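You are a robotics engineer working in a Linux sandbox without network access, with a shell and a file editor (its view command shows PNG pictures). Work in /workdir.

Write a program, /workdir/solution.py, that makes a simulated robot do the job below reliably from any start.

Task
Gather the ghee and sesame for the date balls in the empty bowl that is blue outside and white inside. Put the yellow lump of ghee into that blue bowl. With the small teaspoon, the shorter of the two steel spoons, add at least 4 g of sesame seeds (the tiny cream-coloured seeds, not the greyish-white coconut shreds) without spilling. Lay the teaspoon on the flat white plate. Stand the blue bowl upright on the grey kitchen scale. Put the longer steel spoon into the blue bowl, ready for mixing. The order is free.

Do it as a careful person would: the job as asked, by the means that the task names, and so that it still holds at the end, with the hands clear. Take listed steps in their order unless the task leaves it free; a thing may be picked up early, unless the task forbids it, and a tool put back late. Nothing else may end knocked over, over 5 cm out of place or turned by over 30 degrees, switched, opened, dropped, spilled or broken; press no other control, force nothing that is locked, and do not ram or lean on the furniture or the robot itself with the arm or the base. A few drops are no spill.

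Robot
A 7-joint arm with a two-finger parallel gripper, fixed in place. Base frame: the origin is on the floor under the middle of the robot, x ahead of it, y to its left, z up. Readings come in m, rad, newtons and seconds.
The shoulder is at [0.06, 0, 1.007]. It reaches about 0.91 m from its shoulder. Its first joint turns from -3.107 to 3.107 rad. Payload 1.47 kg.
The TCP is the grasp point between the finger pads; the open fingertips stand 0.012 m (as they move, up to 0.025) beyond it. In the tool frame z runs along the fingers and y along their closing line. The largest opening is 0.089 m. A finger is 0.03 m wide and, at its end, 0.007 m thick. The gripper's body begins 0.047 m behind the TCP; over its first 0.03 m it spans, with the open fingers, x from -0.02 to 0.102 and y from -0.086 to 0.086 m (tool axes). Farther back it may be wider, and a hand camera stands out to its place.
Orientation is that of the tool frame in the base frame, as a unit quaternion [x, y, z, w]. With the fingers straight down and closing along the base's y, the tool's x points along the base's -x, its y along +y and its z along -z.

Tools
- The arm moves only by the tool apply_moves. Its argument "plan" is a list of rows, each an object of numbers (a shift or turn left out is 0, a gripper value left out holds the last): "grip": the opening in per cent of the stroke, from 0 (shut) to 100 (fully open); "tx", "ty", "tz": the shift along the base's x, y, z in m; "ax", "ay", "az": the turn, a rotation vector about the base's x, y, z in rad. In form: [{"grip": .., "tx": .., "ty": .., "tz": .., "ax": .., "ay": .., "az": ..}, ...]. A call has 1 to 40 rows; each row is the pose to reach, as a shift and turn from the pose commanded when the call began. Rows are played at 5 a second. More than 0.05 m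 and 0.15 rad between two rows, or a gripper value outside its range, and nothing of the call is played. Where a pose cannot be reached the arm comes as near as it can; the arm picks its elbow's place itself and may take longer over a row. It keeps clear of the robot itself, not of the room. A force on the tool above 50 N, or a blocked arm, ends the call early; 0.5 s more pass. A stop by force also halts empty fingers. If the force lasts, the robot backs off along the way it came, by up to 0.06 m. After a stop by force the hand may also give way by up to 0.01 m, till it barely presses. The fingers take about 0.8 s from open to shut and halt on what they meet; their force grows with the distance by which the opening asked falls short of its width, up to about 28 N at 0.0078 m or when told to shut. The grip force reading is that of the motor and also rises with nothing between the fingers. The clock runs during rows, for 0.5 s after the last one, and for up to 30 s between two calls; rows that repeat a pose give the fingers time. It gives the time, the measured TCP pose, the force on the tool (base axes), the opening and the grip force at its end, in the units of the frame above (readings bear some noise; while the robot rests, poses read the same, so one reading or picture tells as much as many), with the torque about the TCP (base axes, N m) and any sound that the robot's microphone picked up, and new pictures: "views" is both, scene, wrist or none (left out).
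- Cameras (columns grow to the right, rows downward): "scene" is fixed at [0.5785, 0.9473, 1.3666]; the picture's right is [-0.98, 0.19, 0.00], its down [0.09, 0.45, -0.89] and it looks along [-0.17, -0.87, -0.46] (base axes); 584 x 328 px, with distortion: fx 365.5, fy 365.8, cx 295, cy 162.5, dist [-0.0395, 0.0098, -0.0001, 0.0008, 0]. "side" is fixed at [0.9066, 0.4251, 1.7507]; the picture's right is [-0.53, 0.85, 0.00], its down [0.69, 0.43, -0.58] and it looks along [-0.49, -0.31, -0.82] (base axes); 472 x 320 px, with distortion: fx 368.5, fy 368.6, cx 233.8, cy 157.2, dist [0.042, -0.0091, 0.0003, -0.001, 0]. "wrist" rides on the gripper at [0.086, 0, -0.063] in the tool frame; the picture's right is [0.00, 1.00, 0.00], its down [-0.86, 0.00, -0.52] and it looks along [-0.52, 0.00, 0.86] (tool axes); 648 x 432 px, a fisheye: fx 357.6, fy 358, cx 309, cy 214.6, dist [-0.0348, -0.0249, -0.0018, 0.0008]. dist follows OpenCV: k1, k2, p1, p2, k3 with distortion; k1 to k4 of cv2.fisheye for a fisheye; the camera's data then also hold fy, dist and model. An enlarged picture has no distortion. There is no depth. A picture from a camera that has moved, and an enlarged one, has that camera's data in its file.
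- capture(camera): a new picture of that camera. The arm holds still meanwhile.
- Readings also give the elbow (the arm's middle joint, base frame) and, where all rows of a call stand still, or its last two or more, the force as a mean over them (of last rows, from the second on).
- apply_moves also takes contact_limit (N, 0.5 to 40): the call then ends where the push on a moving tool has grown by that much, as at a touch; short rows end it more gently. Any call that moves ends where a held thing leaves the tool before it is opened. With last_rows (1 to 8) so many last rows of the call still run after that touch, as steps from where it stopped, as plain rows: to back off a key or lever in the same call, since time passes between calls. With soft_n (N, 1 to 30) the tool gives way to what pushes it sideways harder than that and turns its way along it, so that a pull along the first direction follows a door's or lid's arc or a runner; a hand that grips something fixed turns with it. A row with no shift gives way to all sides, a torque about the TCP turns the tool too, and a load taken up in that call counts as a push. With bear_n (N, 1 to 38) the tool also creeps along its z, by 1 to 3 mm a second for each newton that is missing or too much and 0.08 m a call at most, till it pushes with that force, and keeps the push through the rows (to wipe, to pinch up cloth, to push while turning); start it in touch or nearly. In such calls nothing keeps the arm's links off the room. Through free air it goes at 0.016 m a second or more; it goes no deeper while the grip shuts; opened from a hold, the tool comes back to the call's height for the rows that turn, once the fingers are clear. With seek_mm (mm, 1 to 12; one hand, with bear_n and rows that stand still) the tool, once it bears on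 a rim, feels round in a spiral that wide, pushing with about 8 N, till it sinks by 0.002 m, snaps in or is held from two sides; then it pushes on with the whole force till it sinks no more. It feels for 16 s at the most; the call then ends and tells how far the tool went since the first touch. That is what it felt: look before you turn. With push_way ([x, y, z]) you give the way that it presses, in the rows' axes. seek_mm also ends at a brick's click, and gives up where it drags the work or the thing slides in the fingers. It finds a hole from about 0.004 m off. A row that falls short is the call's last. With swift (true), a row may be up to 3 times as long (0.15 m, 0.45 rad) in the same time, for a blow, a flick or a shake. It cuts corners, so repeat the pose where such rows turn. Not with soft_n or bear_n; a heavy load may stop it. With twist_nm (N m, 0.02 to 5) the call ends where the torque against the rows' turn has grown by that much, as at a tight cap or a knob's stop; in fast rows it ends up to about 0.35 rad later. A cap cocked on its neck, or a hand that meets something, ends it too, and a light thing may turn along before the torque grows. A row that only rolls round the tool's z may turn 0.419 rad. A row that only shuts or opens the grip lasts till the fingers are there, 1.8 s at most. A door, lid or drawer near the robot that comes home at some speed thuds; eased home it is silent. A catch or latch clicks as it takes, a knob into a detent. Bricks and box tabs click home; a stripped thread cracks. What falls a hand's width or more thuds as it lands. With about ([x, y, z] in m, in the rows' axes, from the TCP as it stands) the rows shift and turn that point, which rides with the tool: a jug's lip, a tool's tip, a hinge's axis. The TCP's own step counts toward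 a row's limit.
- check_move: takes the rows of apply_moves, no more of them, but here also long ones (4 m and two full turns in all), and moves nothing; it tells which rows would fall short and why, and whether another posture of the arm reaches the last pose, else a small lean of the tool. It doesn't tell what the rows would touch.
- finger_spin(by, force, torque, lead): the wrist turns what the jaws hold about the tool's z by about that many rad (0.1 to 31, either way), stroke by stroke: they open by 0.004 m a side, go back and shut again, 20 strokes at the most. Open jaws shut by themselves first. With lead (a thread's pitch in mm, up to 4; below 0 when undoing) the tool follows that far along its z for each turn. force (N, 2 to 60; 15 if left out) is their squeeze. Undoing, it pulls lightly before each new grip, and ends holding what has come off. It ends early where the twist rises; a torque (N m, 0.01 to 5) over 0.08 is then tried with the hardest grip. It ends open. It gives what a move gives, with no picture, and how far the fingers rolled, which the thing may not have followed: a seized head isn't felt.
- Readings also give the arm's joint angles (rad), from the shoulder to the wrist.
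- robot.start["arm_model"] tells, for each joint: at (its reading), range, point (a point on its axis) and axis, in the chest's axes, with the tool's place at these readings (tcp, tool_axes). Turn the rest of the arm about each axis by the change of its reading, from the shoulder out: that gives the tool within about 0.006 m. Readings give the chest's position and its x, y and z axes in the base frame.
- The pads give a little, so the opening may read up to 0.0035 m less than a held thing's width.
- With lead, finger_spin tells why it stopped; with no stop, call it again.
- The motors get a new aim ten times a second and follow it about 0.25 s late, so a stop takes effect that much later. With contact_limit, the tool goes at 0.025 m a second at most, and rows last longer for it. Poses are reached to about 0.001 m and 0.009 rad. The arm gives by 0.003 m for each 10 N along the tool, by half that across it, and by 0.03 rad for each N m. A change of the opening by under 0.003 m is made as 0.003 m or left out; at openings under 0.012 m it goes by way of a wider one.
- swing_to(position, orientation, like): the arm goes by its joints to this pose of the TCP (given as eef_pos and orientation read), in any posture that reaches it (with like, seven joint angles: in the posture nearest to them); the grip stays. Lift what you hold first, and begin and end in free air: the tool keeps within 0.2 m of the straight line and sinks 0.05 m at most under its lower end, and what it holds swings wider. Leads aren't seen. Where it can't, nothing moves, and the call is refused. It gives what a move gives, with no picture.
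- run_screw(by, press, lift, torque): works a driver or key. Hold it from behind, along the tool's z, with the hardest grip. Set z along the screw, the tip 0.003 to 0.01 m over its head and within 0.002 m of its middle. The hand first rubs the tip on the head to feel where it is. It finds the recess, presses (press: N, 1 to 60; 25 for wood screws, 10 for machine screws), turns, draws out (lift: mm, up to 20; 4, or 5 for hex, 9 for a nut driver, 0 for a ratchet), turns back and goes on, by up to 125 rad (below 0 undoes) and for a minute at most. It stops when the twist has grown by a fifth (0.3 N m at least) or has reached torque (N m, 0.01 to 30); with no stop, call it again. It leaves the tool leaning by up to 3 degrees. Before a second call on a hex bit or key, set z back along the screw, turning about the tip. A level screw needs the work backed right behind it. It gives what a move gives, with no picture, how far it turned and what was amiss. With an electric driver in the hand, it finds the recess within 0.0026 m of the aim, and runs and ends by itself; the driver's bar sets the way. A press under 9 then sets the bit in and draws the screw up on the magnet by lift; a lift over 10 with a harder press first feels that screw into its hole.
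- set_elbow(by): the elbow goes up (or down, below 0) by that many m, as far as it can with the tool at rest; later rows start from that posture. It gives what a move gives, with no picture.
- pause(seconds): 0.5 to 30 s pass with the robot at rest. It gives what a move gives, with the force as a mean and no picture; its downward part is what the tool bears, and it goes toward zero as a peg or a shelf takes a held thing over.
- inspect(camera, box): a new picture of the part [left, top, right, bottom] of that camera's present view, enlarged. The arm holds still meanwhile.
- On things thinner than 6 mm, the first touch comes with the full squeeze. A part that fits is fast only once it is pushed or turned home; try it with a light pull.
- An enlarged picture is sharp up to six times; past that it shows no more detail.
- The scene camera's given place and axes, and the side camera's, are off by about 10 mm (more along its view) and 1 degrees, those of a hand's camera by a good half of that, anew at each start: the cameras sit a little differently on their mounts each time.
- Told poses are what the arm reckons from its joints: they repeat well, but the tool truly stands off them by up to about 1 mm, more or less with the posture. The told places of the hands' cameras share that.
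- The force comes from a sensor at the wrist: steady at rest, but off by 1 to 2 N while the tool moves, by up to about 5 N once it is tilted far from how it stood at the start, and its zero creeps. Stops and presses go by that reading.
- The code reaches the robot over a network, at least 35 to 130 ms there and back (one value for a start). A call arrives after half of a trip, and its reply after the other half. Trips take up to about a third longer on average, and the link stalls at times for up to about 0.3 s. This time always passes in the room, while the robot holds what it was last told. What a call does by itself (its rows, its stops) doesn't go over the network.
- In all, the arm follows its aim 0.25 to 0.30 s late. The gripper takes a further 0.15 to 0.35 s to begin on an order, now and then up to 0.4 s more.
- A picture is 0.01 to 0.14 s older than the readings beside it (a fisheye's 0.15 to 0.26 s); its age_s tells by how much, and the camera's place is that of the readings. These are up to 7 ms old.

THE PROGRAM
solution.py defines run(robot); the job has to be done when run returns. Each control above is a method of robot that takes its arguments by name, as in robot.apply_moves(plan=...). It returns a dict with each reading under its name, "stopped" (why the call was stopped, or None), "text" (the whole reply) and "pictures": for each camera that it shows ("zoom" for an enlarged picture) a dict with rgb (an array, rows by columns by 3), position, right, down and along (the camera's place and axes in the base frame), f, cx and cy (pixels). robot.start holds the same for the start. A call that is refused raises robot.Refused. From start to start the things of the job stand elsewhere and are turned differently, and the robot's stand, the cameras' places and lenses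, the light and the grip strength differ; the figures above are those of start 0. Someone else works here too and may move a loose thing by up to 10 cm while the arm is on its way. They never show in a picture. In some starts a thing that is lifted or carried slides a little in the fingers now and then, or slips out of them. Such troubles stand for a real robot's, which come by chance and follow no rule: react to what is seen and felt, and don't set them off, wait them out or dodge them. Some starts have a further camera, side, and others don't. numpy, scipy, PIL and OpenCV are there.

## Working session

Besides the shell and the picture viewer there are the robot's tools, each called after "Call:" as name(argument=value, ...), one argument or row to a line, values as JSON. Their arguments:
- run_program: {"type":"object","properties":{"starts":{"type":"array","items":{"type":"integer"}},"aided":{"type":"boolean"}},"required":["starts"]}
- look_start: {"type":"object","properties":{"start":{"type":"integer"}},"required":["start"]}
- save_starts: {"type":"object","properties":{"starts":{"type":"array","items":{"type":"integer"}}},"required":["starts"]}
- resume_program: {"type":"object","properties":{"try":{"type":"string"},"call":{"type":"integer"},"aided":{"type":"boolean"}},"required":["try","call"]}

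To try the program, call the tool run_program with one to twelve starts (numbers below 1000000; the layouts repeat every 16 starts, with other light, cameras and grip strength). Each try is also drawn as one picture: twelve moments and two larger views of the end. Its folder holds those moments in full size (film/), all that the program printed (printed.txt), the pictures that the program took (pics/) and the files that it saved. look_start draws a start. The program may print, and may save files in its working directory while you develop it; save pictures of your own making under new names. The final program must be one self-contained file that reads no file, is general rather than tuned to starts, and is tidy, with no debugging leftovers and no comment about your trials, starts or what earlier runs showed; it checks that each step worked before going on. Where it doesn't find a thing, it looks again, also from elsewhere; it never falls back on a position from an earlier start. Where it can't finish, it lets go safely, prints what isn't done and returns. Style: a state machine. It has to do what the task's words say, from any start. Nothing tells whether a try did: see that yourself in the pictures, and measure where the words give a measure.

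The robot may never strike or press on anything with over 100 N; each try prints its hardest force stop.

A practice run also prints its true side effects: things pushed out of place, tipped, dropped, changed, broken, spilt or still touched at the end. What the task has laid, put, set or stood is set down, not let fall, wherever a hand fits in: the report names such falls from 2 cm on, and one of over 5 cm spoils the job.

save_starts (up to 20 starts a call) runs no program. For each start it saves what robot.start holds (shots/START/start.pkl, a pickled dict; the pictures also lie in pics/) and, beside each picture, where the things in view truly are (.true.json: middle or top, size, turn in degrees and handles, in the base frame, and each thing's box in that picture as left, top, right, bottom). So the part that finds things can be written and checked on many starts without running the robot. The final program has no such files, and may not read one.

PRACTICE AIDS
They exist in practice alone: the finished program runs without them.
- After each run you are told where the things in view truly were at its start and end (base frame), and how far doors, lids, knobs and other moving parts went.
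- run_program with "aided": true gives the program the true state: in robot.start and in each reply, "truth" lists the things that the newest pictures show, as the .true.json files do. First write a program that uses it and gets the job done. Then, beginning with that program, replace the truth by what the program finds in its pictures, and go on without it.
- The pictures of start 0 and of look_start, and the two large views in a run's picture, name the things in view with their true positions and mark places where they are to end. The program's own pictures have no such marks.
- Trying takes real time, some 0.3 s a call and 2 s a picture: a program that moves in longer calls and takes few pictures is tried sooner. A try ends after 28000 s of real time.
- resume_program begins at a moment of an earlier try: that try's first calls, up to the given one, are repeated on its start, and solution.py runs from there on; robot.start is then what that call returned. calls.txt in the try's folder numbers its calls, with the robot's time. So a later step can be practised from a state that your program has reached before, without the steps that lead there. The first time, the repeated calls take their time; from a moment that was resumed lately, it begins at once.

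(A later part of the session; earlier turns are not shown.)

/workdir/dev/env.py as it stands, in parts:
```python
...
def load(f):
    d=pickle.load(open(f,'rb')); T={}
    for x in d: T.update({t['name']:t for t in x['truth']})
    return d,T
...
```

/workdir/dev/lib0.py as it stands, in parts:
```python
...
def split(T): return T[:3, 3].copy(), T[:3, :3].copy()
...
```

View /workdir/v/m.jpg

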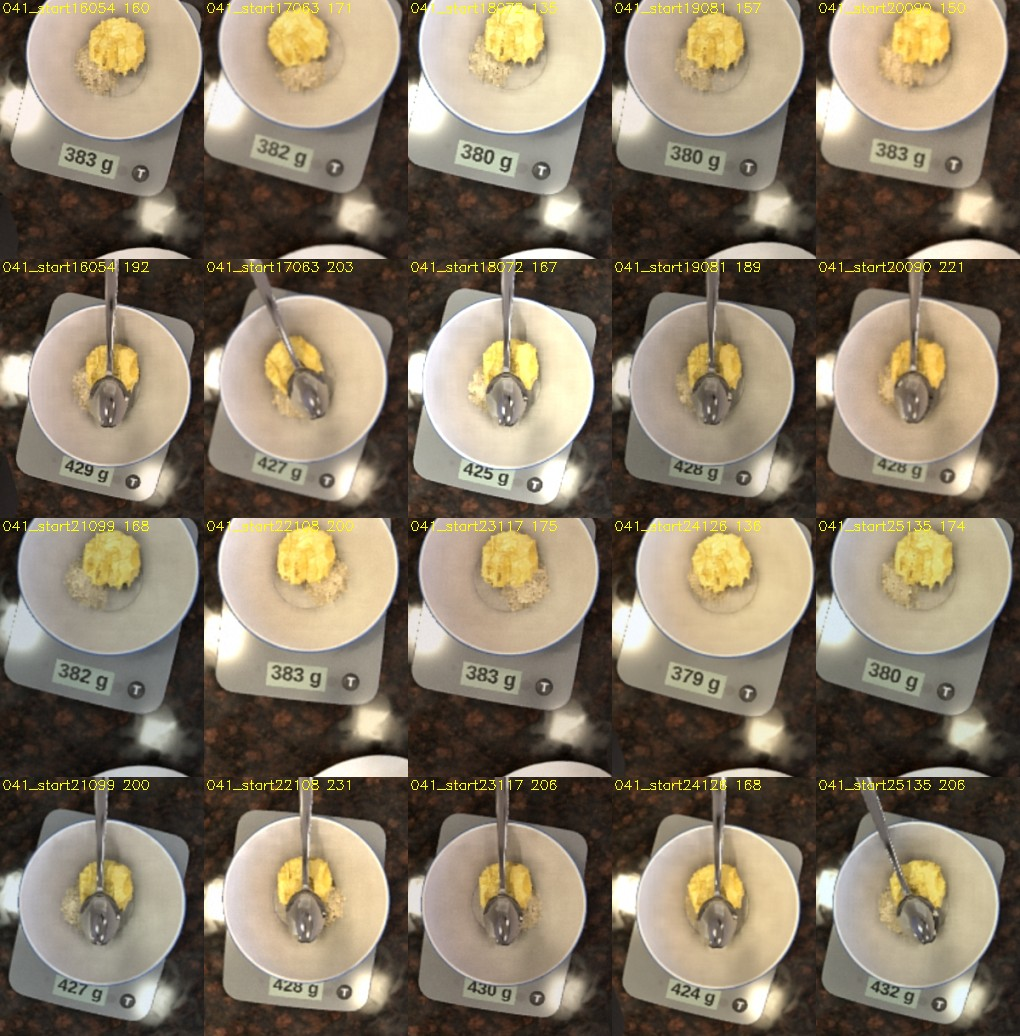

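View /workdir/runs/041_start22108/film.png

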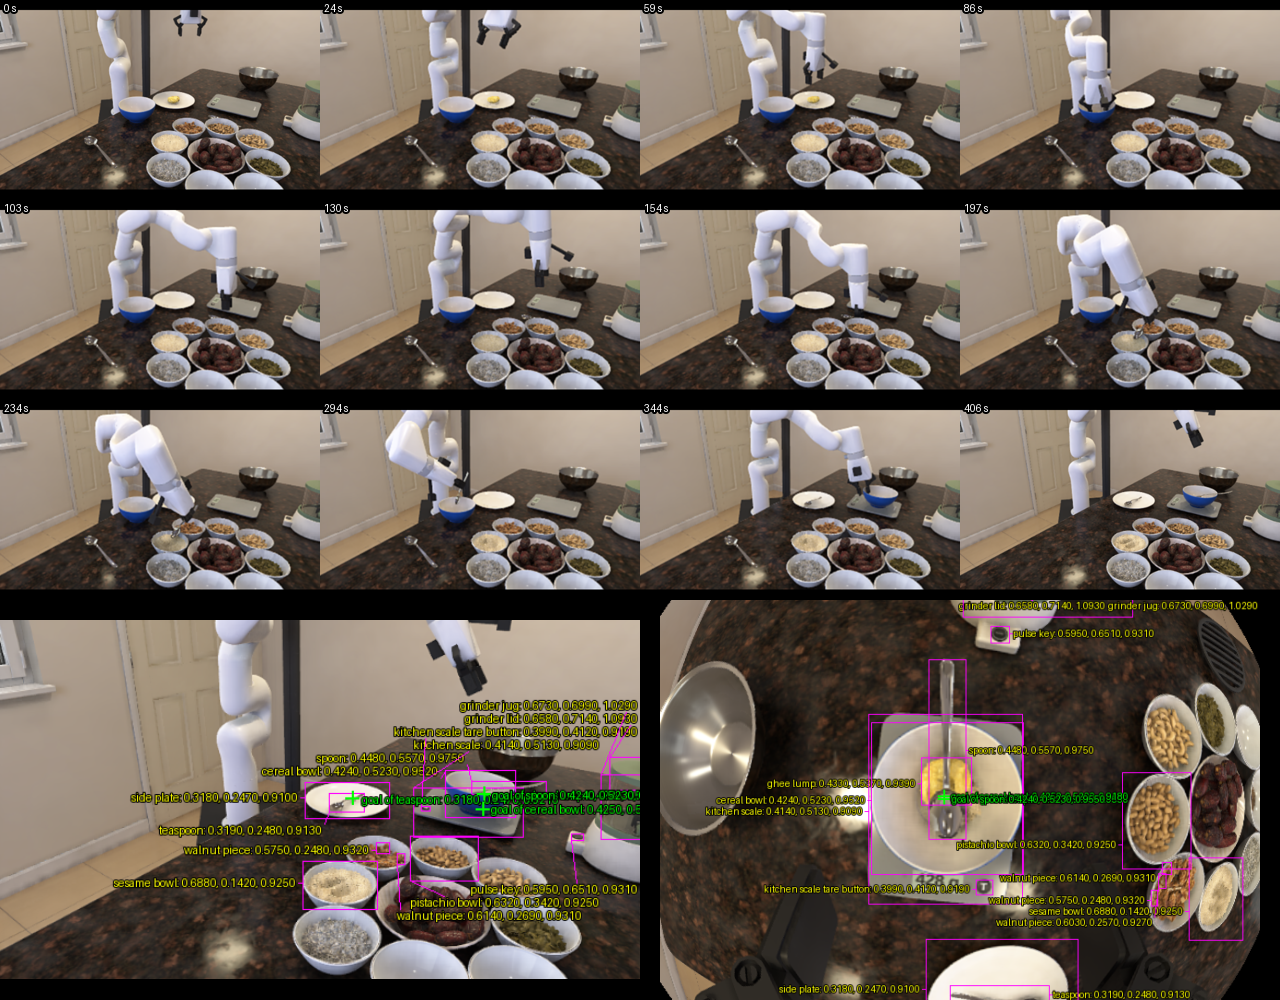

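Call:
run_program(
  starts=[310417,422858,537211,648902,751343,869764,903585,274116,185927,396538,507349,618150],
)

```text
start 310417: the program ran to its end; ended at 407 s after 193 calls; force stops 0; side effects: none; picture: runs/042_start310417/film.png
truly, at the start (base frame, m): ghee lump middle [0.319, 0.318, 0.919]; cereal bowl middle [0.477, 0.097, 0.934], turned 140.0 degrees; teaspoon middle [0.522, 0.478, 0.907], turned -138.0 degrees; sesame bowl middle [0.688, 0.213, 0.925], turned -45.0 degrees; side plate middle [0.318, 0.318, 0.91], turned -45.0 degrees; kitchen scale pan top [0.425, 0.597, 0.918], turned -41.0 degrees; spoon middle [0.723, -0.074, 0.909], turned 33.0 degrees
truly, at the end (base frame, m): ghee lump middle [0.432, 0.606, 0.939]; cereal bowl middle [0.422, 0.595, 0.952], turned -167.0 degrees; teaspoon middle [0.318, 0.318, 0.913], turned 144.0 degrees; sesame bowl middle [0.688, 0.213, 0.925], turned -45.0 degrees; side plate middle [0.318, 0.318, 0.91], turned -45.0 degrees; kitchen scale pan top [0.425, 0.597, 0.918], turned -41.0 degrees; spoon middle [0.455, 0.619, 0.975], turned -144.0 degrees; kitchen scale middle [0.413, 0.584, 0.909], turned -41.0 degrees; kitchen scale tare button middle [0.399, 0.483, 0.919], slid to -0.0 (shut 0.0, open 0.002); grinder lid middle [0.657, 0.785, 1.093], turned -45.0 degrees; pulse key middle [0.594, 0.722, 0.931], slid to -0.0 (shut 0.0, open 0.002); pistachio bowl middle [0.631, 0.413, 0.925], turned -45.0 degrees; grinder jug middle [0.673, 0.77, 1.029], turned -45.0 degrees; walnut piece middle [0.575, 0.319, 0.932], turned -19.0 degrees; walnut piece middle [0.614, 0.34, 0.931], turned -45.0 degrees; walnut piece middle [0.603, 0.328, 0.927], turned -46.0 degrees
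truly, parts that move: kitchen scale tare button slides from 0 (shut) to 2 (open) mm: -0 at the start, -0 to -0 on the way, -0 at the end; pulse key slides from 0 (shut) to 2 (open) mm: -0 at the start, -0 to -0 on the way, -0 at the end; hob minus key slides from 0 (shut) to 2 (open) mm: -0 at the start, -0 to -0 on the way, -0 at the end; hob plus key slides from 0 (shut) to 2 (open) mm: -0 at the start, -0 to -0 on the way, -0 at the end; hob power key slides from 0 (shut) to 2 (open) mm: -0 at the start, -0 to -0 on the way, -0 at the end
Trouble in take_long_spoon: stopped in row 6: the held thing left the tool; the commanded pose is now the measured one
The job is done.

start 422858: the program ran to its end; ended at 321 s after 153 calls; force stops 0; side effects: none; picture: runs/042_start422858/film.png
truly, at the start (base frame, m): ghee lump middle [0.284, 0.283, 0.919]; cereal bowl middle [0.496, 0.089, 0.934], turned 49.0 degrees; teaspoon middle [0.518, 0.482, 0.907], turned 38.0 degrees; sesame bowl middle [0.653, 0.178, 0.925], turned -45.0 degrees; side plate middle [0.283, 0.283, 0.91], turned -45.0 degrees; kitchen scale pan top [0.39, 0.562, 0.918], turned -41.0 degrees; spoon middle [0.673, -0.028, 0.909], turned 157.0 degrees; walnut half middle [0.562, 0.236, 0.93], turned -54.0 degrees; walnut piece middle [0.544, 0.268, 0.929], turned -42.0 degrees; walnut half middle [0.561, 0.255, 0.933], turned -46.0 degrees; walnut piece middle [0.539, 0.284, 0.932], turned -19.0 degrees; walnut half middle [0.585, 0.245, 0.932], turned -54.0 degrees; walnut piece middle [0.557, 0.282, 0.927], turned -20.0 degrees; walnut bowl middle [0.576, 0.264, 0.925], turned -45.0 degrees; walnut piece middle [0.578, 0.27, 0.929], turned -52.0 degrees; walnut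 piece middle [0.611, 0.244, 0.935], turned -64.0 degrees
truly, at the end (base frame, m): ghee lump middle [0.4, 0.573, 0.94]; cereal bowl middle [0.389, 0.561, 0.952], turned 98.0 degrees; teaspoon middle [0.282, 0.282, 0.913], turned 143.0 degrees; sesame bowl middle [0.653, 0.178, 0.925], turned -45.0 degrees; side plate middle [0.283, 0.283, 0.91], turned -45.0 degrees; kitchen scale pan top [0.39, 0.562, 0.918], turned -41.0 degrees; spoon middle [0.41, 0.6, 0.976], turned -121.0 degrees; kitchen scale middle [0.378, 0.548, 0.909], turned -41.0 degrees; kitchen scale tare button middle [0.363, 0.447, 0.919], slid to -0.0 (shut 0.0, open 0.002); grinder lid middle [0.622, 0.75, 1.093], turned -45.0 degrees; pulse key middle [0.559, 0.687, 0.931], slid to -0.0 (shut 0.0, open 0.002); grinder jug middle [0.637, 0.735, 1.029], turned -45.0 degrees; pistachio bowl middle [0.596, 0.378, 0.925], turned -45.0 degrees; walnut piece middle [0.539, 0.284, 0.932], turned -19.0 degrees; walnut piece middle [0.579, 0.305, 0.931], turned -45.0 degrees; walnut piece middle [0.568, 0.292, 0.927], turned -46.0 degrees
truly, parts that move: kitchen scale tare button slides from 0 (shut) to 2 (open) mm: -0 at the start, -0 to -0 on the way, -0 at the end; pulse key slides from 0 (shut) to 2 (open) mm: -0 at the start, -0 to -0 on the way, -0 at the end
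The job is done.

start 537211: the program ran to its end; ended at 293 s after 140 calls; force stops 0; side effects: none; picture: runs/042_start537211/film.png
truly, at the start (base frame, m): ghee lump middle [0.284, 0.354, 0.919]; cereal bowl middle [0.511, 0.125, 0.934], turned 140.0 degrees; teaspoon middle [0.449, 0.499, 0.907], turned 49.0 degrees; sesame bowl middle [0.653, 0.249, 0.925], turned -45.0 degrees; side plate middle [0.283, 0.354, 0.91], turned -45.0 degrees; kitchen scale pan top [0.39, 0.632, 0.918], turned -41.0 degrees; spoon middle [0.67, 0.007, 0.909], turned 149.0 degrees; walnut half middle [0.562, 0.307, 0.93], turned -54.0 degrees; walnut half middle [0.561, 0.325, 0.933], turned -46.0 degrees; walnut piece middle [0.544, 0.338, 0.929], turned -42.0 degrees; walnut half middle [0.585, 0.316, 0.932], turned -54.0 degrees; walnut piece middle [0.539, 0.354, 0.932], turned -19.0 degrees; walnut piece middle [0.557, 0.353, 0.927], turned -20.0 degrees; walnut bowl middle [0.576, 0.335, 0.925], turned -45.0 degrees; walnut piece middle [0.578, 0.341, 0.929], turned -52.0 degrees; walnut half middle [0.604, 0.346, 0.941], turned -46.0 degrees
truly, at the end (base frame, m): ghee lump middle [0.4, 0.643, 0.939]; cereal bowl middle [0.389, 0.631, 0.952], turned -173.0 degrees; teaspoon middle [0.283, 0.353, 0.913], turned 149.0 degrees; sesame bowl middle [0.653, 0.249, 0.925], turned -45.0 degrees; side plate middle [0.283, 0.354, 0.91], turned -45.0 degrees; kitchen scale pan top [0.39, 0.632, 0.918], turned -41.0 degrees; spoon middle [0.408, 0.67, 0.975], turned -118.0 degrees; kitchen scale middle [0.378, 0.619, 0.909], turned -41.0 degrees; kitchen scale tare button middle [0.363, 0.518, 0.919], slid to -0.0 (shut 0.0, open 0.002);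 grinder lid middle [0.622, 0.821, 1.093], turned -45.0 degrees; pulse key middle [0.559, 0.758, 0.931], slid to -0.0 (shut 0.0, open 0.002); grinder jug middle [0.637, 0.805, 1.029], turned -45.0 degrees; pistachio bowl middle [0.596, 0.449, 0.925], turned -45.0 degrees; walnut piece middle [0.539, 0.354, 0.932], turned -19.0 degrees; walnut piece middle [0.579, 0.375, 0.931], turned -45.0 degrees; walnut piece middle [0.568, 0.363, 0.927], turned -46.0 degrees
truly, parts that move: kitchen scale tare button slides from 0 (shut) to 2 (open) mm: -0 at the start, -0 to -0 on the way, -0 at the end; hob power key slides from 0 (shut) to 2 (open) mm: -0 at the start, -0 to -0 on the way, -0 at the end; pulse key slides from 0 (shut) to 2 (open) mm: -0 at the start, -0 to -0 on the way, -0 at the end
The job is done.

start 648902: the program ran to its end; ended at 363 s after 171 calls; force stops 0; side effects: none; picture: runs/042_start648902/film.png
truly, at the start (base frame, m): ghee lump middle [0.284, 0.354, 0.919]; cereal bowl middle [0.432, 0.19, 0.934], turned -50.0 degrees; teaspoon middle [0.479, 0.536, 0.907], turned -144.0 degrees; sesame bowl middle [0.653, 0.249, 0.925], turned -45.0 degrees; side plate middle [0.283, 0.354, 0.91], turned -45.0 degrees; kitchen scale pan top [0.39, 0.632, 0.918], turned -41.0 degrees; spoon middle [0.532, -0.003, 0.909], turned -124.0 degrees; kitchen scale tare button middle [0.363, 0.518, 0.919], slid to -0.0 (shut 0.0, open 0.002); kitchen scale middle [0.378, 0.619, 0.909], turned -41.0 degrees
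truly, at the end (base frame, m): ghee lump middle [0.403, 0.644, 0.939]; cereal bowl middle [0.392, 0.631, 0.952], turned -16.0 degrees; teaspoon middle [0.283, 0.353, 0.913], turned 148.0 degrees; sesame bowl middle [0.653, 0.249, 0.925], turned -45.0 degrees; side plate middle [0.283, 0.354, 0.91], turned -45.0 degrees; kitchen scale pan top [0.39, 0.632, 0.918], turned -41.0 degrees; spoon middle [0.412, 0.667, 0.975], turned -117.0 degrees; kitchen scale middle [0.378, 0.619, 0.909], turned -41.0 degrees; kitchen scale tare button middle [0.363, 0.518, 0.919], slid to -0.0 (shut 0.0, open 0.002); grinder lid middle [0.622, 0.821, 1.093], turned -45.0 degrees; pulse key middle [0.559, 0.758, 0.931], slid to -0.0 (shut 0.0, open 0.002); grinder jug middle [0.637, 0.805, 1.029], turned -45.0 degrees; pistachio bowl middle [0.596, 0.449, 0.925], turned -45.0 degrees; walnut piece middle [0.539, 0.354, 0.932], turned -19.0 degrees; walnut piece middle [0.579, 0.375, 0.931], turned -45.0 degrees; walnut piece middle [0.568, 0.363, 0.927], turned -46.0 degrees
truly, parts that move: kitchen scale tare button slides from 0 (shut) to 2 (open) mm: -0 at the start, -0 to -0 on the way, -0 at the end; pulse key slides from 0 (shut) to 2 (open) mm: -0 at the start, -0 to -0 on the way, -0 at the end
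The job is done.

start 751343: the program ran to its end; ended at 433 s after 204 calls; force stops 0; side effects: none; picture: runs/042_start751343/film.png
truly, at the start (base frame, m): ghee lump middle [0.248, 0.318, 0.919]; cereal bowl middle [0.406, 0.147, 0.934], turned 89.0 degrees; teaspoon middle [0.44, 0.473, 0.907], turned -120.0 degrees; sesame bowl middle [0.617, 0.213, 0.925], turned -45.0 degrees; side plate middle [0.247, 0.318, 0.91], turned -45.0 degrees; kitchen scale pan top [0.355, 0.597, 0.918], turned -41.0 degrees; spoon middle [0.567, 0.007, 0.909], turned 0.0 degrees; walnut half middle [0.527, 0.271, 0.93], turned -54.0 degrees; walnut piece middle [0.508, 0.303, 0.929], turned -42.0 degrees; walnut half middle [0.525, 0.29, 0.933], turned -46.0 degrees; walnut piece middle [0.504, 0.319, 0.932], turned -19.0 degrees; walnut piece middle [0.546, 0.262, 0.927], turned -21.0 degrees; walnut half middle [0.549, 0.281, 0.932], turned -54.0 degrees; walnut piece middle [0.521, 0.318, 0.927], turned -20.0 degrees; walnut piece middle [0.542, 0.305, 0.929], turned -52.0 degrees; walnut bowl middle [0.54, 0.3, 0.925], turned -45.0 degrees
truly, at the end (base frame, m): ghee lump middle [0.368, 0.608, 0.94]; cereal bowl middle [0.355, 0.596, 0.952], turned 129.0 degrees; teaspoon middle [0.247, 0.318, 0.913], turned 151.0 degrees; sesame bowl middle [0.617, 0.213, 0.925], turned -45.0 degrees; side plate middle [0.247, 0.318, 0.91], turned -45.0 degrees; kitchen scale pan top [0.355, 0.597, 0.918], turned -41.0 degrees; spoon middle [0.39, 0.627, 0.976], turned -141.0 degrees; kitchen scale middle [0.343, 0.584, 0.909], turned -41.0 degrees; kitchen scale tare button middle [0.328, 0.483, 0.919], slid to -0.0 (shut 0.0, open 0.002); grinder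 lid middle [0.587, 0.785, 1.093], turned -45.0 degrees; pulse key middle [0.524, 0.722, 0.931], slid to -0.0 (shut 0.0, open 0.002); grinder jug middle [0.602, 0.77, 1.029], turned -45.0 degrees; pistachio bowl middle [0.561, 0.413, 0.925], turned -45.0 degrees; walnut piece middle [0.504, 0.319, 0.932], turned -19.0 degrees; walnut piece middle [0.544, 0.34, 0.931], turned -45.0 degrees; walnut piece middle [0.532, 0.328, 0.927], turned -46.0 degrees
truly, parts that move: kitchen scale tare button slides from 0 (shut) to 2 (open) mm: -0 at the start, -0 to -0 on the way, -0 at the end; pulse key slides from 0 (shut) to 2 (open) mm: -0 at the start, -0 to -0 on the way, -0 at the end
Trouble in take_teaspoon: the fingers missed the teaspoon
Trouble in scoop: stopped in row 6: the held thing left the tool; the commanded pose is now the measured one
The job is done.

start 869764: the program ran to its end; ended at 324 s after 153 calls; force stops 0; side effects: none; picture: runs/042_start869764/film.png
truly, at the start (base frame, m): ghee lump middle [0.284, 0.354, 0.919]; cereal bowl middle [0.445, 0.154, 0.934], turned 151.0 degrees; teaspoon middle [0.493, 0.512, 0.907], turned 52.0 degrees; sesame bowl middle [0.653, 0.249, 0.925], turned -45.0 degrees; side plate middle [0.283, 0.354, 0.91], turned -45.0 degrees; kitchen scale pan top [0.39, 0.632, 0.918], turned -41.0 degrees; spoon middle [0.592, 0.017, 0.909], turned 148.0 degrees; walnut piece middle [0.544, 0.338, 0.929], turned -42.0 degrees; walnut piece middle [0.539, 0.354, 0.932], turned -19.0 degrees; walnut half middle [0.562, 0.307, 0.93], turned -54.0 degrees; walnut half middle [0.561, 0.325, 0.933], turned -46.0 degrees; walnut piece middle [0.557, 0.353, 0.927], turned -20.0 degrees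; walnut half middle [0.585, 0.316, 0.932], turned -54.0 degrees; walnut piece middle [0.582, 0.298, 0.927], turned -21.0 degrees; walnut piece middle [0.578, 0.341, 0.929], turned -52.0 degrees; walnut piece middle [0.568, 0.363, 0.927], turned -46.0 degrees
truly, at the end (base frame, m): ghee lump middle [0.399, 0.643, 0.939]; cereal bowl middle [0.388, 0.631, 0.952], turned -168.0 degrees; teaspoon middle [0.283, 0.353, 0.913], turned 149.0 degrees; sesame bowl middle [0.653, 0.249, 0.925], turned -45.0 degrees; side plate middle [0.283, 0.354, 0.91], turned -45.0 degrees; kitchen scale pan top [0.39, 0.632, 0.918], turned -41.0 degrees; spoon middle [0.407, 0.669, 0.975], turned -119.0 degrees; kitchen scale middle [0.378, 0.619, 0.909], turned -41.0 degrees; kitchen scale tare button middle [0.363, 0.518, 0.919], slid to -0.0 (shut 0.0, open 0.002); grinder lid middle [0.622, 0.821, 1.093], turned -45.0 degrees; pulse key middle [0.559, 0.758, 0.931], slid to -0.0 (shut 0.0, open 0.002); grinder jug middle [0.637, 0.805, 1.029], turned -45.0 degrees; pistachio bowl middle [0.596, 0.449, 0.925], turned -45.0 degrees; walnut piece middle [0.539, 0.354, 0.932], turned -19.0 degrees; walnut piece middle [0.579, 0.375, 0.931], turned -45.0 degrees; walnut piece middle [0.568, 0.363, 0.927], turned -46.0 degrees
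truly, parts that move: kitchen scale tare button slides from 0 (shut) to 2 (open) mm: -0 at the start, -0 to -0 on the way, -0 at the end; pulse key slides from 0 (shut) to 2 (open) mm: -0 at the start, -0 to -0 on the way, -0 at the end
The job is done.

start 903585: the program ran to its end; ended at 354 s after 173 calls; force stops 0; side effects: none; picture: runs/042_start903585/film.png
truly, at the start (base frame, m): ghee lump middle [0.319, 0.318, 0.919]; cereal bowl middle [0.477, 0.097, 0.934], turned 140.0 degrees; teaspoon middle [0.522, 0.478, 0.907], turned -138.0 degrees; sesame bowl middle [0.688, 0.213, 0.925], turned -45.0 degrees; side plate middle [0.318, 0.318, 0.91], turned -45.0 degrees; kitchen scale pan top [0.425, 0.597, 0.918], turned -41.0 degrees; spoon middle [0.723, -0.074, 0.909], turned 33.0 degrees; walnut piece middle [0.579, 0.303, 0.929], turned -42.0 degrees; walnut half middle [0.596, 0.29, 0.933], turned -46.0 degrees; walnut half middle [0.597, 0.271, 0.93], turned -54.0 degrees; kitchen scale tare button middle [0.399, 0.483, 0.919], slid to -0.0 (shut 0.0, open 0.002); walnut piece middle [0.592, 0.318, 0.927], turned -20.0 degrees; walnut half middle [0.62, 0.281, 0.932], turned -54.0 degrees; walnut piece middle [0.613, 0.305, 0.929], turned -52.0 degrees; walnut piece middle [0.617, 0.262, 0.927], turned -21.0 degrees; walnut bowl middle [0.611, 0.3, 0.925], turned -45.0 degrees
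truly, at the end (base frame, m): ghee lump middle [0.437, 0.608, 0.939]; cereal bowl middle [0.425, 0.597, 0.952], turned -175.0 degrees; teaspoon middle [0.319, 0.319, 0.913], turned -41.0 degrees; sesame bowl middle [0.688, 0.213, 0.925], turned -45.0 degrees; side plate middle [0.318, 0.318, 0.91], turned -45.0 degrees; kitchen scale pan top [0.425, 0.597, 0.918], turned -41.0 degrees; spoon middle [0.447, 0.633, 0.975], turned -122.0 degrees; kitchen scale middle [0.413, 0.584, 0.909], turned -41.0 degrees; kitchen scale tare button middle [0.399, 0.483, 0.919], slid to -0.0 (shut 0.0, open 0.002); grinder lid middle [0.657, 0.785, 1.093], turned -45.0 degrees; pulse key middle [0.594, 0.722, 0.931], slid to -0.0 (shut 0.0, open 0.002); grinder jug middle [0.673, 0.77, 1.029], turned -45.0 degrees; pistachio bowl middle [0.631, 0.413, 0.925], turned -45.0 degrees; walnut piece middle [0.575, 0.319, 0.932], turned -19.0 degrees; walnut piece middle [0.614, 0.34, 0.931], turned -45.0 degrees; walnut piece middle [0.603, 0.328, 0.927], turned -46.0 degrees
truly, parts that move: kitchen scale tare button slides from 0 (shut) to 2 (open) mm: -0 at the start, -0 to -0 on the way, -0 at the end; pulse key slides from 0 (shut) to 2 (open) mm: -0 at the start, -0 to -0 on the way, -0 at the end; top left island unit drawer slides from 0 (shut) to 475 (open) mm: 0 at the start, 0 to 0 on the way, 0 at the end; hob plus key slides from 0 (shut) to 2 (open) mm: -0 at the start, -0 to -0 on the way, -0 at the end; hob power key slides from 0 (shut) to 2 (open) mm: -0 at the start, -0 to -0 on the way, -0 at the end; hob minus key slides from 0 (shut) to 2 (open) mm: -0 at the start, -0 to -0 on the way, -0 at the end
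Trouble in take_teaspoon: the fingers missed the teaspoon
The job is done.

start 274116: the program ran to its end; ended at 324 s after 155 calls; force stops 0; side effects: none; picture: runs/042_start274116/film.png
truly, at the start (base frame, m): ghee lump middle [0.284, 0.354, 0.919]; cereal bowl middle [0.445, 0.154, 0.934], turned 151.0 degrees; teaspoon middle [0.493, 0.512, 0.907], turned 52.0 degrees; sesame bowl middle [0.653, 0.249, 0.925], turned -45.0 degrees; side plate middle [0.283, 0.354, 0.91], turned -45.0 degrees; kitchen scale pan top [0.39, 0.632, 0.918], turned -41.0 degrees; spoon middle [0.592, 0.017, 0.909], turned 148.0 degrees
truly, at the end (base frame, m): ghee lump middle [0.404, 0.644, 0.94]; cereal bowl middle [0.392, 0.632, 0.952], turned 168.0 degrees; teaspoon middle [0.284, 0.353, 0.913], turned 149.0 degrees; sesame bowl middle [0.653, 0.249, 0.925], turned -45.0 degrees; side plate middle [0.283, 0.354, 0.91], turned -45.0 degrees; kitchen scale pan top [0.39, 0.632, 0.918], turned -41.0 degrees; spoon middle [0.411, 0.671, 0.975], turned -117.0 degrees; kitchen scale middle [0.378, 0.619, 0.909], turned -41.0 degrees; kitchen scale tare button middle [0.363, 0.518, 0.919], slid to -0.0 (shut 0.0, open 0.002); grinder lid middle [0.622, 0.821, 1.093], turned -45.0 degrees; pulse key middle [0.559, 0.758, 0.931], slid to -0.0 (shut 0.0, open 0.002); grinder jug middle [0.637, 0.805, 1.029], turned -45.0 degrees; pistachio bowl middle [0.596, 0.449, 0.925], turned -45.0 degrees; walnut piece middle [0.539, 0.354, 0.932], turned -18.0 degrees; walnut piece middle [0.579, 0.375, 0.931], turned -45.0 degrees; walnut piece middle [0.568, 0.363, 0.927], turned -46.0 degrees
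truly, parts that move: kitchen scale tare button slides from 0 (shut) to 2 (open) mm: -0 at the start, -0 to -0 on the way, -0 at the end; pulse key slides from 0 (shut) to 2 (open) mm: -0 at the start, -0 to -0 on the way, -0 at the end; top left island unit drawer slides from 0 (shut) to 475 (open) mm: 0 at the start, 0 to 0 on the way, 0 at the end
The job is done.

start 185927: the simulator could not run this start; take another

start 396538: the program ran to its end; ended at 296 s after 140 calls; force stops 0; side effects: none; picture: runs/042_start396538/film.png
truly, at the start (base frame, m): ghee lump middle [0.284, 0.283, 0.919]; cereal bowl middle [0.496, 0.089, 0.934], turned 49.0 degrees; teaspoon middle [0.518, 0.482, 0.907], turned 38.0 degrees; sesame bowl middle [0.653, 0.178, 0.925], turned -45.0 degrees; side plate middle [0.283, 0.283, 0.91], turned -45.0 degrees; kitchen scale pan top [0.39, 0.562, 0.918], turned -41.0 degrees; spoon middle [0.673, -0.028, 0.909], turned 157.0 degrees; kitchen scale tare button middle [0.363, 0.447, 0.919], slid to -0.0 (shut 0.0, open 0.002)
truly, at the end (base frame, m): ghee lump middle [0.401, 0.574, 0.939]; cereal bowl middle [0.39, 0.561, 0.952], turned 97.0 degrees; teaspoon middle [0.282, 0.282, 0.913], turned 143.0 degrees; sesame bowl middle [0.653, 0.178, 0.925], turned -45.0 degrees; side plate middle [0.283, 0.283, 0.91], turned -45.0 degrees; kitchen scale pan top [0.39, 0.562, 0.918], turned -41.0 degrees; spoon middle [0.411, 0.598, 0.975], turned -121.0 degrees; kitchen scale middle [0.378, 0.548, 0.909], turned -41.0 degrees; kitchen scale tare button middle [0.363, 0.447, 0.919], slid to -0.0 (shut 0.0, open 0.002); grinder lid middle [0.622, 0.75, 1.093], turned -45.0 degrees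; pulse key middle [0.559, 0.687, 0.931], slid to -0.0 (shut 0.0, open 0.002); grinder jug middle [0.637, 0.735, 1.029], turned -45.0 degrees; pistachio bowl middle [0.596, 0.378, 0.925], turned -45.0 degrees; walnut piece middle [0.539, 0.284, 0.932], turned -19.0 degrees; walnut piece middle [0.579, 0.305, 0.931], turned -45.0 degrees; walnut piece middle [0.568, 0.292, 0.927], turned -46.0 degrees
truly, parts that move: kitchen scale tare button slides from 0 (shut) to 2 (open) mm: -0 at the start, -0 to -0 on the way, -0 at the end; pulse key slides from 0 (shut) to 2 (open) mm: -0 at the start, -0 to -0 on the way, -0 at the end
The job is done.

start 507349: the program ran to its end; ended at 341 s after 153 calls; force stops 0; side effects: none; picture: runs/042_start507349/film.png
truly, at the start (base frame, m): ghee lump middle [0.284, 0.354, 0.919]; cereal bowl middle [0.384, 0.147, 0.934], turned -115.0 degrees; teaspoon middle [0.496, 0.512, 0.907], turned 32.0 degrees; sesame bowl middle [0.653, 0.249, 0.925], turned -45.0 degrees; side plate middle [0.283, 0.354, 0.91], turned -45.0 degrees; kitchen scale pan top [0.39, 0.632, 0.918], turned -41.0 degrees; spoon middle [0.728, 0.008, 0.909], turned 147.0 degrees; walnut piece middle [0.544, 0.338, 0.929], turned -42.0 degrees; walnut half middle [0.562, 0.307, 0.93], turned -54.0 degrees; walnut piece middle [0.539, 0.354, 0.932], turned -19.0 degrees; walnut half middle [0.561, 0.325, 0.933], turned -46.0 degrees; walnut piece middle [0.557, 0.353, 0.927], turned -20.0 degrees; walnut half middle [0.585, 0.316, 0.932], turned -54.0 degrees; walnut piece middle [0.582, 0.298, 0.927], turned -21.0 degrees; walnut piece middle [0.578, 0.341, 0.929], turned -52.0 degrees; walnut bowl middle [0.576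, 0.335, 0.925], turned -45.0 degrees
truly, at the end (base frame, m): ghee lump middle [0.399, 0.646, 0.94]; cereal bowl middle [0.39, 0.631, 0.952], turned -78.0 degrees; teaspoon middle [0.283, 0.353, 0.913], turned 149.0 degrees; sesame bowl middle [0.653, 0.249, 0.925], turned -45.0 degrees; side plate middle [0.283, 0.354, 0.91], turned -45.0 degrees; kitchen scale pan top [0.39, 0.632, 0.918], turned -41.0 degrees; spoon middle [0.41, 0.669, 0.975], turned -119.0 degrees; kitchen scale middle [0.378, 0.619, 0.909], turned -41.0 degrees; kitchen scale tare button middle [0.363, 0.518, 0.919], slid to -0.0 (shut 0.0, open 0.002); grinder lid middle [0.622, 0.821, 1.093], turned -45.0 degrees; pulse key middle [0.559, 0.758, 0.931], slid to -0.0 (shut 0.0, open 0.002); pistachio bowl middle [0.596, 0.449, 0.925], turned -45.0 degrees; grinder jug middle [0.637, 0.805, 1.029], turned -45.0 degrees; walnut piece middle [0.539, 0.354, 0.932], turned -19.0 degrees; walnut piece middle [0.579, 0.375, 0.931], turned -45.0 degrees; walnut piece middle [0.568, 0.363, 0.927], turned -46.0 degrees
truly, parts that move: kitchen scale tare button slides from 0 (shut) to 2 (open) mm: -0 at the start, -0 to -0 on the way, -0 at the end; pulse key slides from 0 (shut) to 2 (open) mm: -0 at the start, -0 to -0 on the way, -0 at the end
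The job is done.

start 618150: the program ran to its end; ended at 371 s after 172 calls; force stops 0; side effects: none; picture: runs/042_start618150/film.png
truly, at the start (base frame, m): ghee lump middle [0.284, 0.354, 0.919]; cereal bowl middle [0.432, 0.19, 0.934], turned -50.0 degrees; teaspoon middle [0.479, 0.536, 0.907], turned -144.0 degrees; sesame bowl middle [0.653, 0.249, 0.925], turned -45.0 degrees; side plate middle [0.283, 0.354, 0.91], turned -45.0 degrees; kitchen scale pan top [0.39, 0.632, 0.918], turned -41.0 degrees; spoon middle [0.532, -0.003, 0.909], turned -124.0 degrees
truly, at the end (base frame, m): ghee lump middle [0.401, 0.643, 0.939]; cereal bowl middle [0.389, 0.631, 0.952], turned -15.0 degrees; teaspoon middle [0.283, 0.354, 0.913], turned -34.0 degrees; sesame bowl middle [0.653, 0.249, 0.925], turned -45.0 degrees; side plate middle [0.283, 0.354, 0.91], turned -45.0 degrees; kitchen scale pan top [0.39, 0.632, 0.918], turned -41.0 degrees; spoon middle [0.407, 0.671, 0.975], turned -117.0 degrees; kitchen scale middle [0.378, 0.619, 0.909], turned -41.0 degrees; kitchen scale tare button middle [0.363, 0.518, 0.919], slid to -0.0 (shut 0.0, open 0.002); grinder lid middle [0.622, 0.821, 1.093], turned -45.0 degrees; pulse key middle [0.559, 0.758, 0.931], slid to -0.0 (shut 0.0, open 0.002); grinder jug middle [0.637, 0.805, 1.029], turned -45.0 degrees; pistachio bowl middle [0.596, 0.449, 0.925], turned -45.0 degrees; walnut piece middle [0.539, 0.354, 0.932], turned -19.0 degrees; walnut piece middle [0.579, 0.375, 0.931], turned -45.0 degrees; walnut piece middle [0.568, 0.363, 0.927], turned -46.0 degrees
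truly, parts that move: kitchen scale tare button slides from 0 (shut) to 2 (open) mm: -0 at the start, -0 to -0 on the way, -0 at the end; pulse key slides from 0 (shut) to 2 (open) mm: -0 at the start, -0 to -0 on the way, -0 at the end
The job is done.
```

```bash
cd /workdir && python - <<'E'
import sys,glob,json,cv2,numpy as np
cols=[]
for d in sorted(glob.glob('/workdir/runs/042*')):
    F=sorted(glob.glob(d+'/pics/*_wrist.png'))
    if len(F)<15: print('skip',d); continue
    J=[json.load(open(f[:-3]+'json')) for f in F]; end=np.array(J[-1]['position'])
    near=[i for i,j in enumerate(J) if i>12 and j['along'][2]<-.98 and np.linalg.norm(np.array(j['position'])-end)<.075]
    ims=[]
    for i in (near[0],near[-1]):
        im=cv2.imread(F[i])[70:375,190:430]
        im=cv2.resize(im,None,fx=.85,fy=.85,interpolation=cv2.INTER_AREA); cv2.putText(im,d.split('/')[-1]+' '+F[i][-13:-10],(2,12),0,.45,(0,255,255),1); ims.append(im)
    cols.append(np.vstack(ims))
while len(cols)<12: cols.append(0*cols[0])
cv2.imwrite('/workdir/v/m.jpg',np.vstack([np.hstack(cols[:6]),np.hstack(cols[6:])]),[1,90])
E
cmp solution.py runs/042_start618150/solution.py && cat dev/src/*.py | cmp - solution.py && echo same; grep -n "open(\|pickle\|import os\|truth\|imwrite" solution.py; grep -n "print(" solution.py; grep -n "#" solution.py | grep -v "\-\-\-\-"; awk 'length>100' solution.py | wc -l
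python - <<'E'
import ast,re
s=open('/workdir/solution.py').read(); t=ast.parse(s)
names=[n.name for n in ast.walk(t) if isinstance(n,(ast.FunctionDef,ast.ClassDef))]
for n in ast.walk(t):
    if isinstance(n,(ast.Import,ast.ImportFrom)): names+=[a.asname or a.name for a in n.names]
names+=re.findall(r'^\s*([A-Z_]{3,}) =',s,re.M)
print('unused:',[n for n in set(names) if len(re.findall(r'\b'+n+r'\b',s))<2])
E
```

```text
same
1444:                print(f"Trouble in {state.__name__}: {trouble}")
1452:        print("Not done: " + "; ".join(missing) if missing else "The job is done.")
21:# The hand, in the tool frame.
558:        # Each third of a shiny thing may be lighter or darker than what lies round it.
804:    # Distance from the tip, half width and height of the edge, as shares of the length.
940:    # Views of the worktop: the azimuth and distance from the shoulder of the point looked at,
941:    # the hand's twist and the camera's distance. Two low ones pin down the camera's seat.
1416:    # Places of the teaspoon's tip: along its heading from the bowl's middle, height over the
1417:    # bowl's foot, and the spoon's dip and roll in degrees.
0
unused: []grep: warning: stray \ before -
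grep: warning: stray \ before -
grep: warning: stray \ before -
```

View /workdir/v/m.jpg

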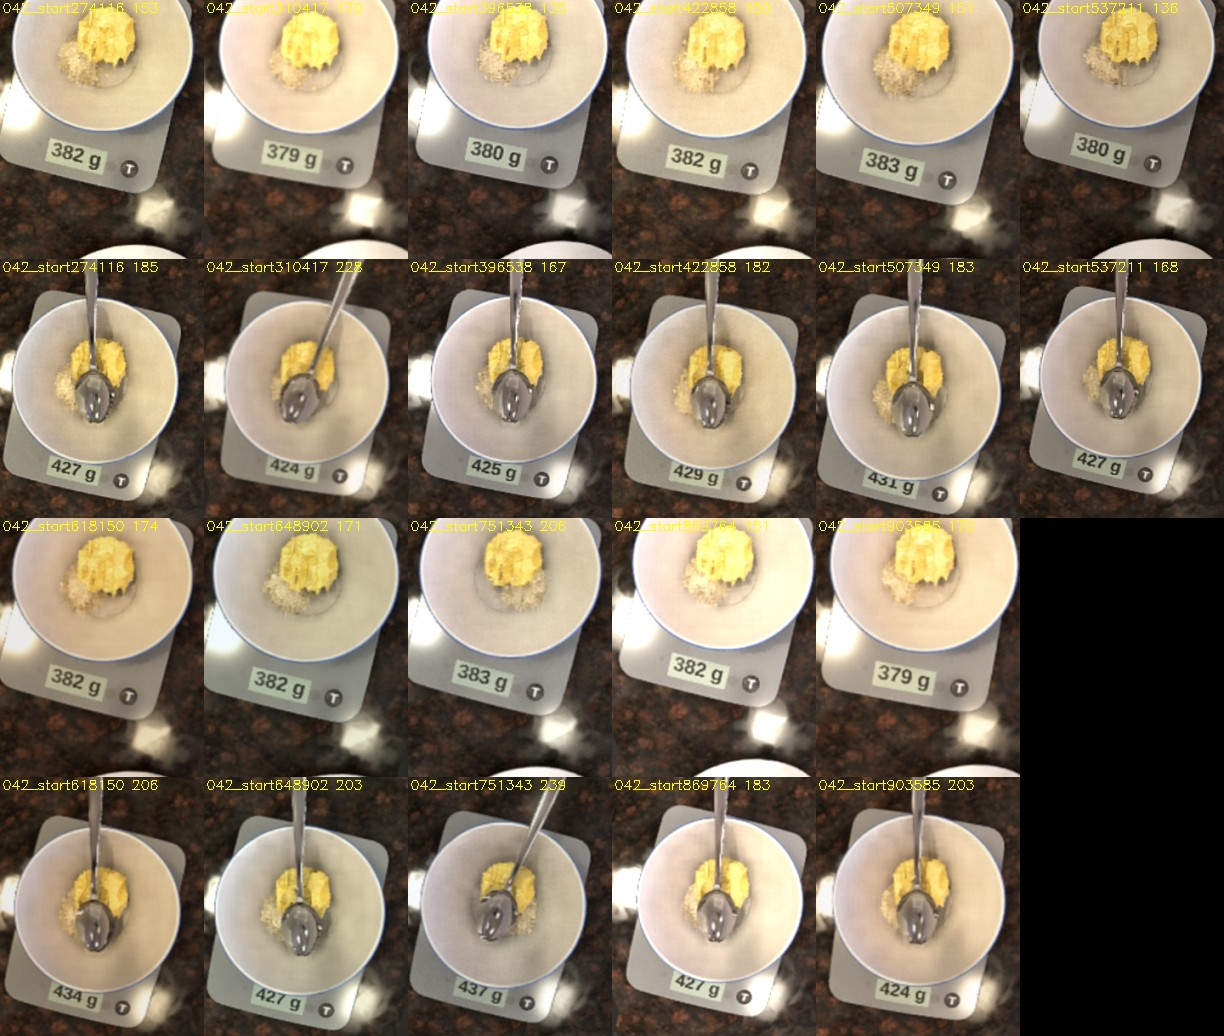

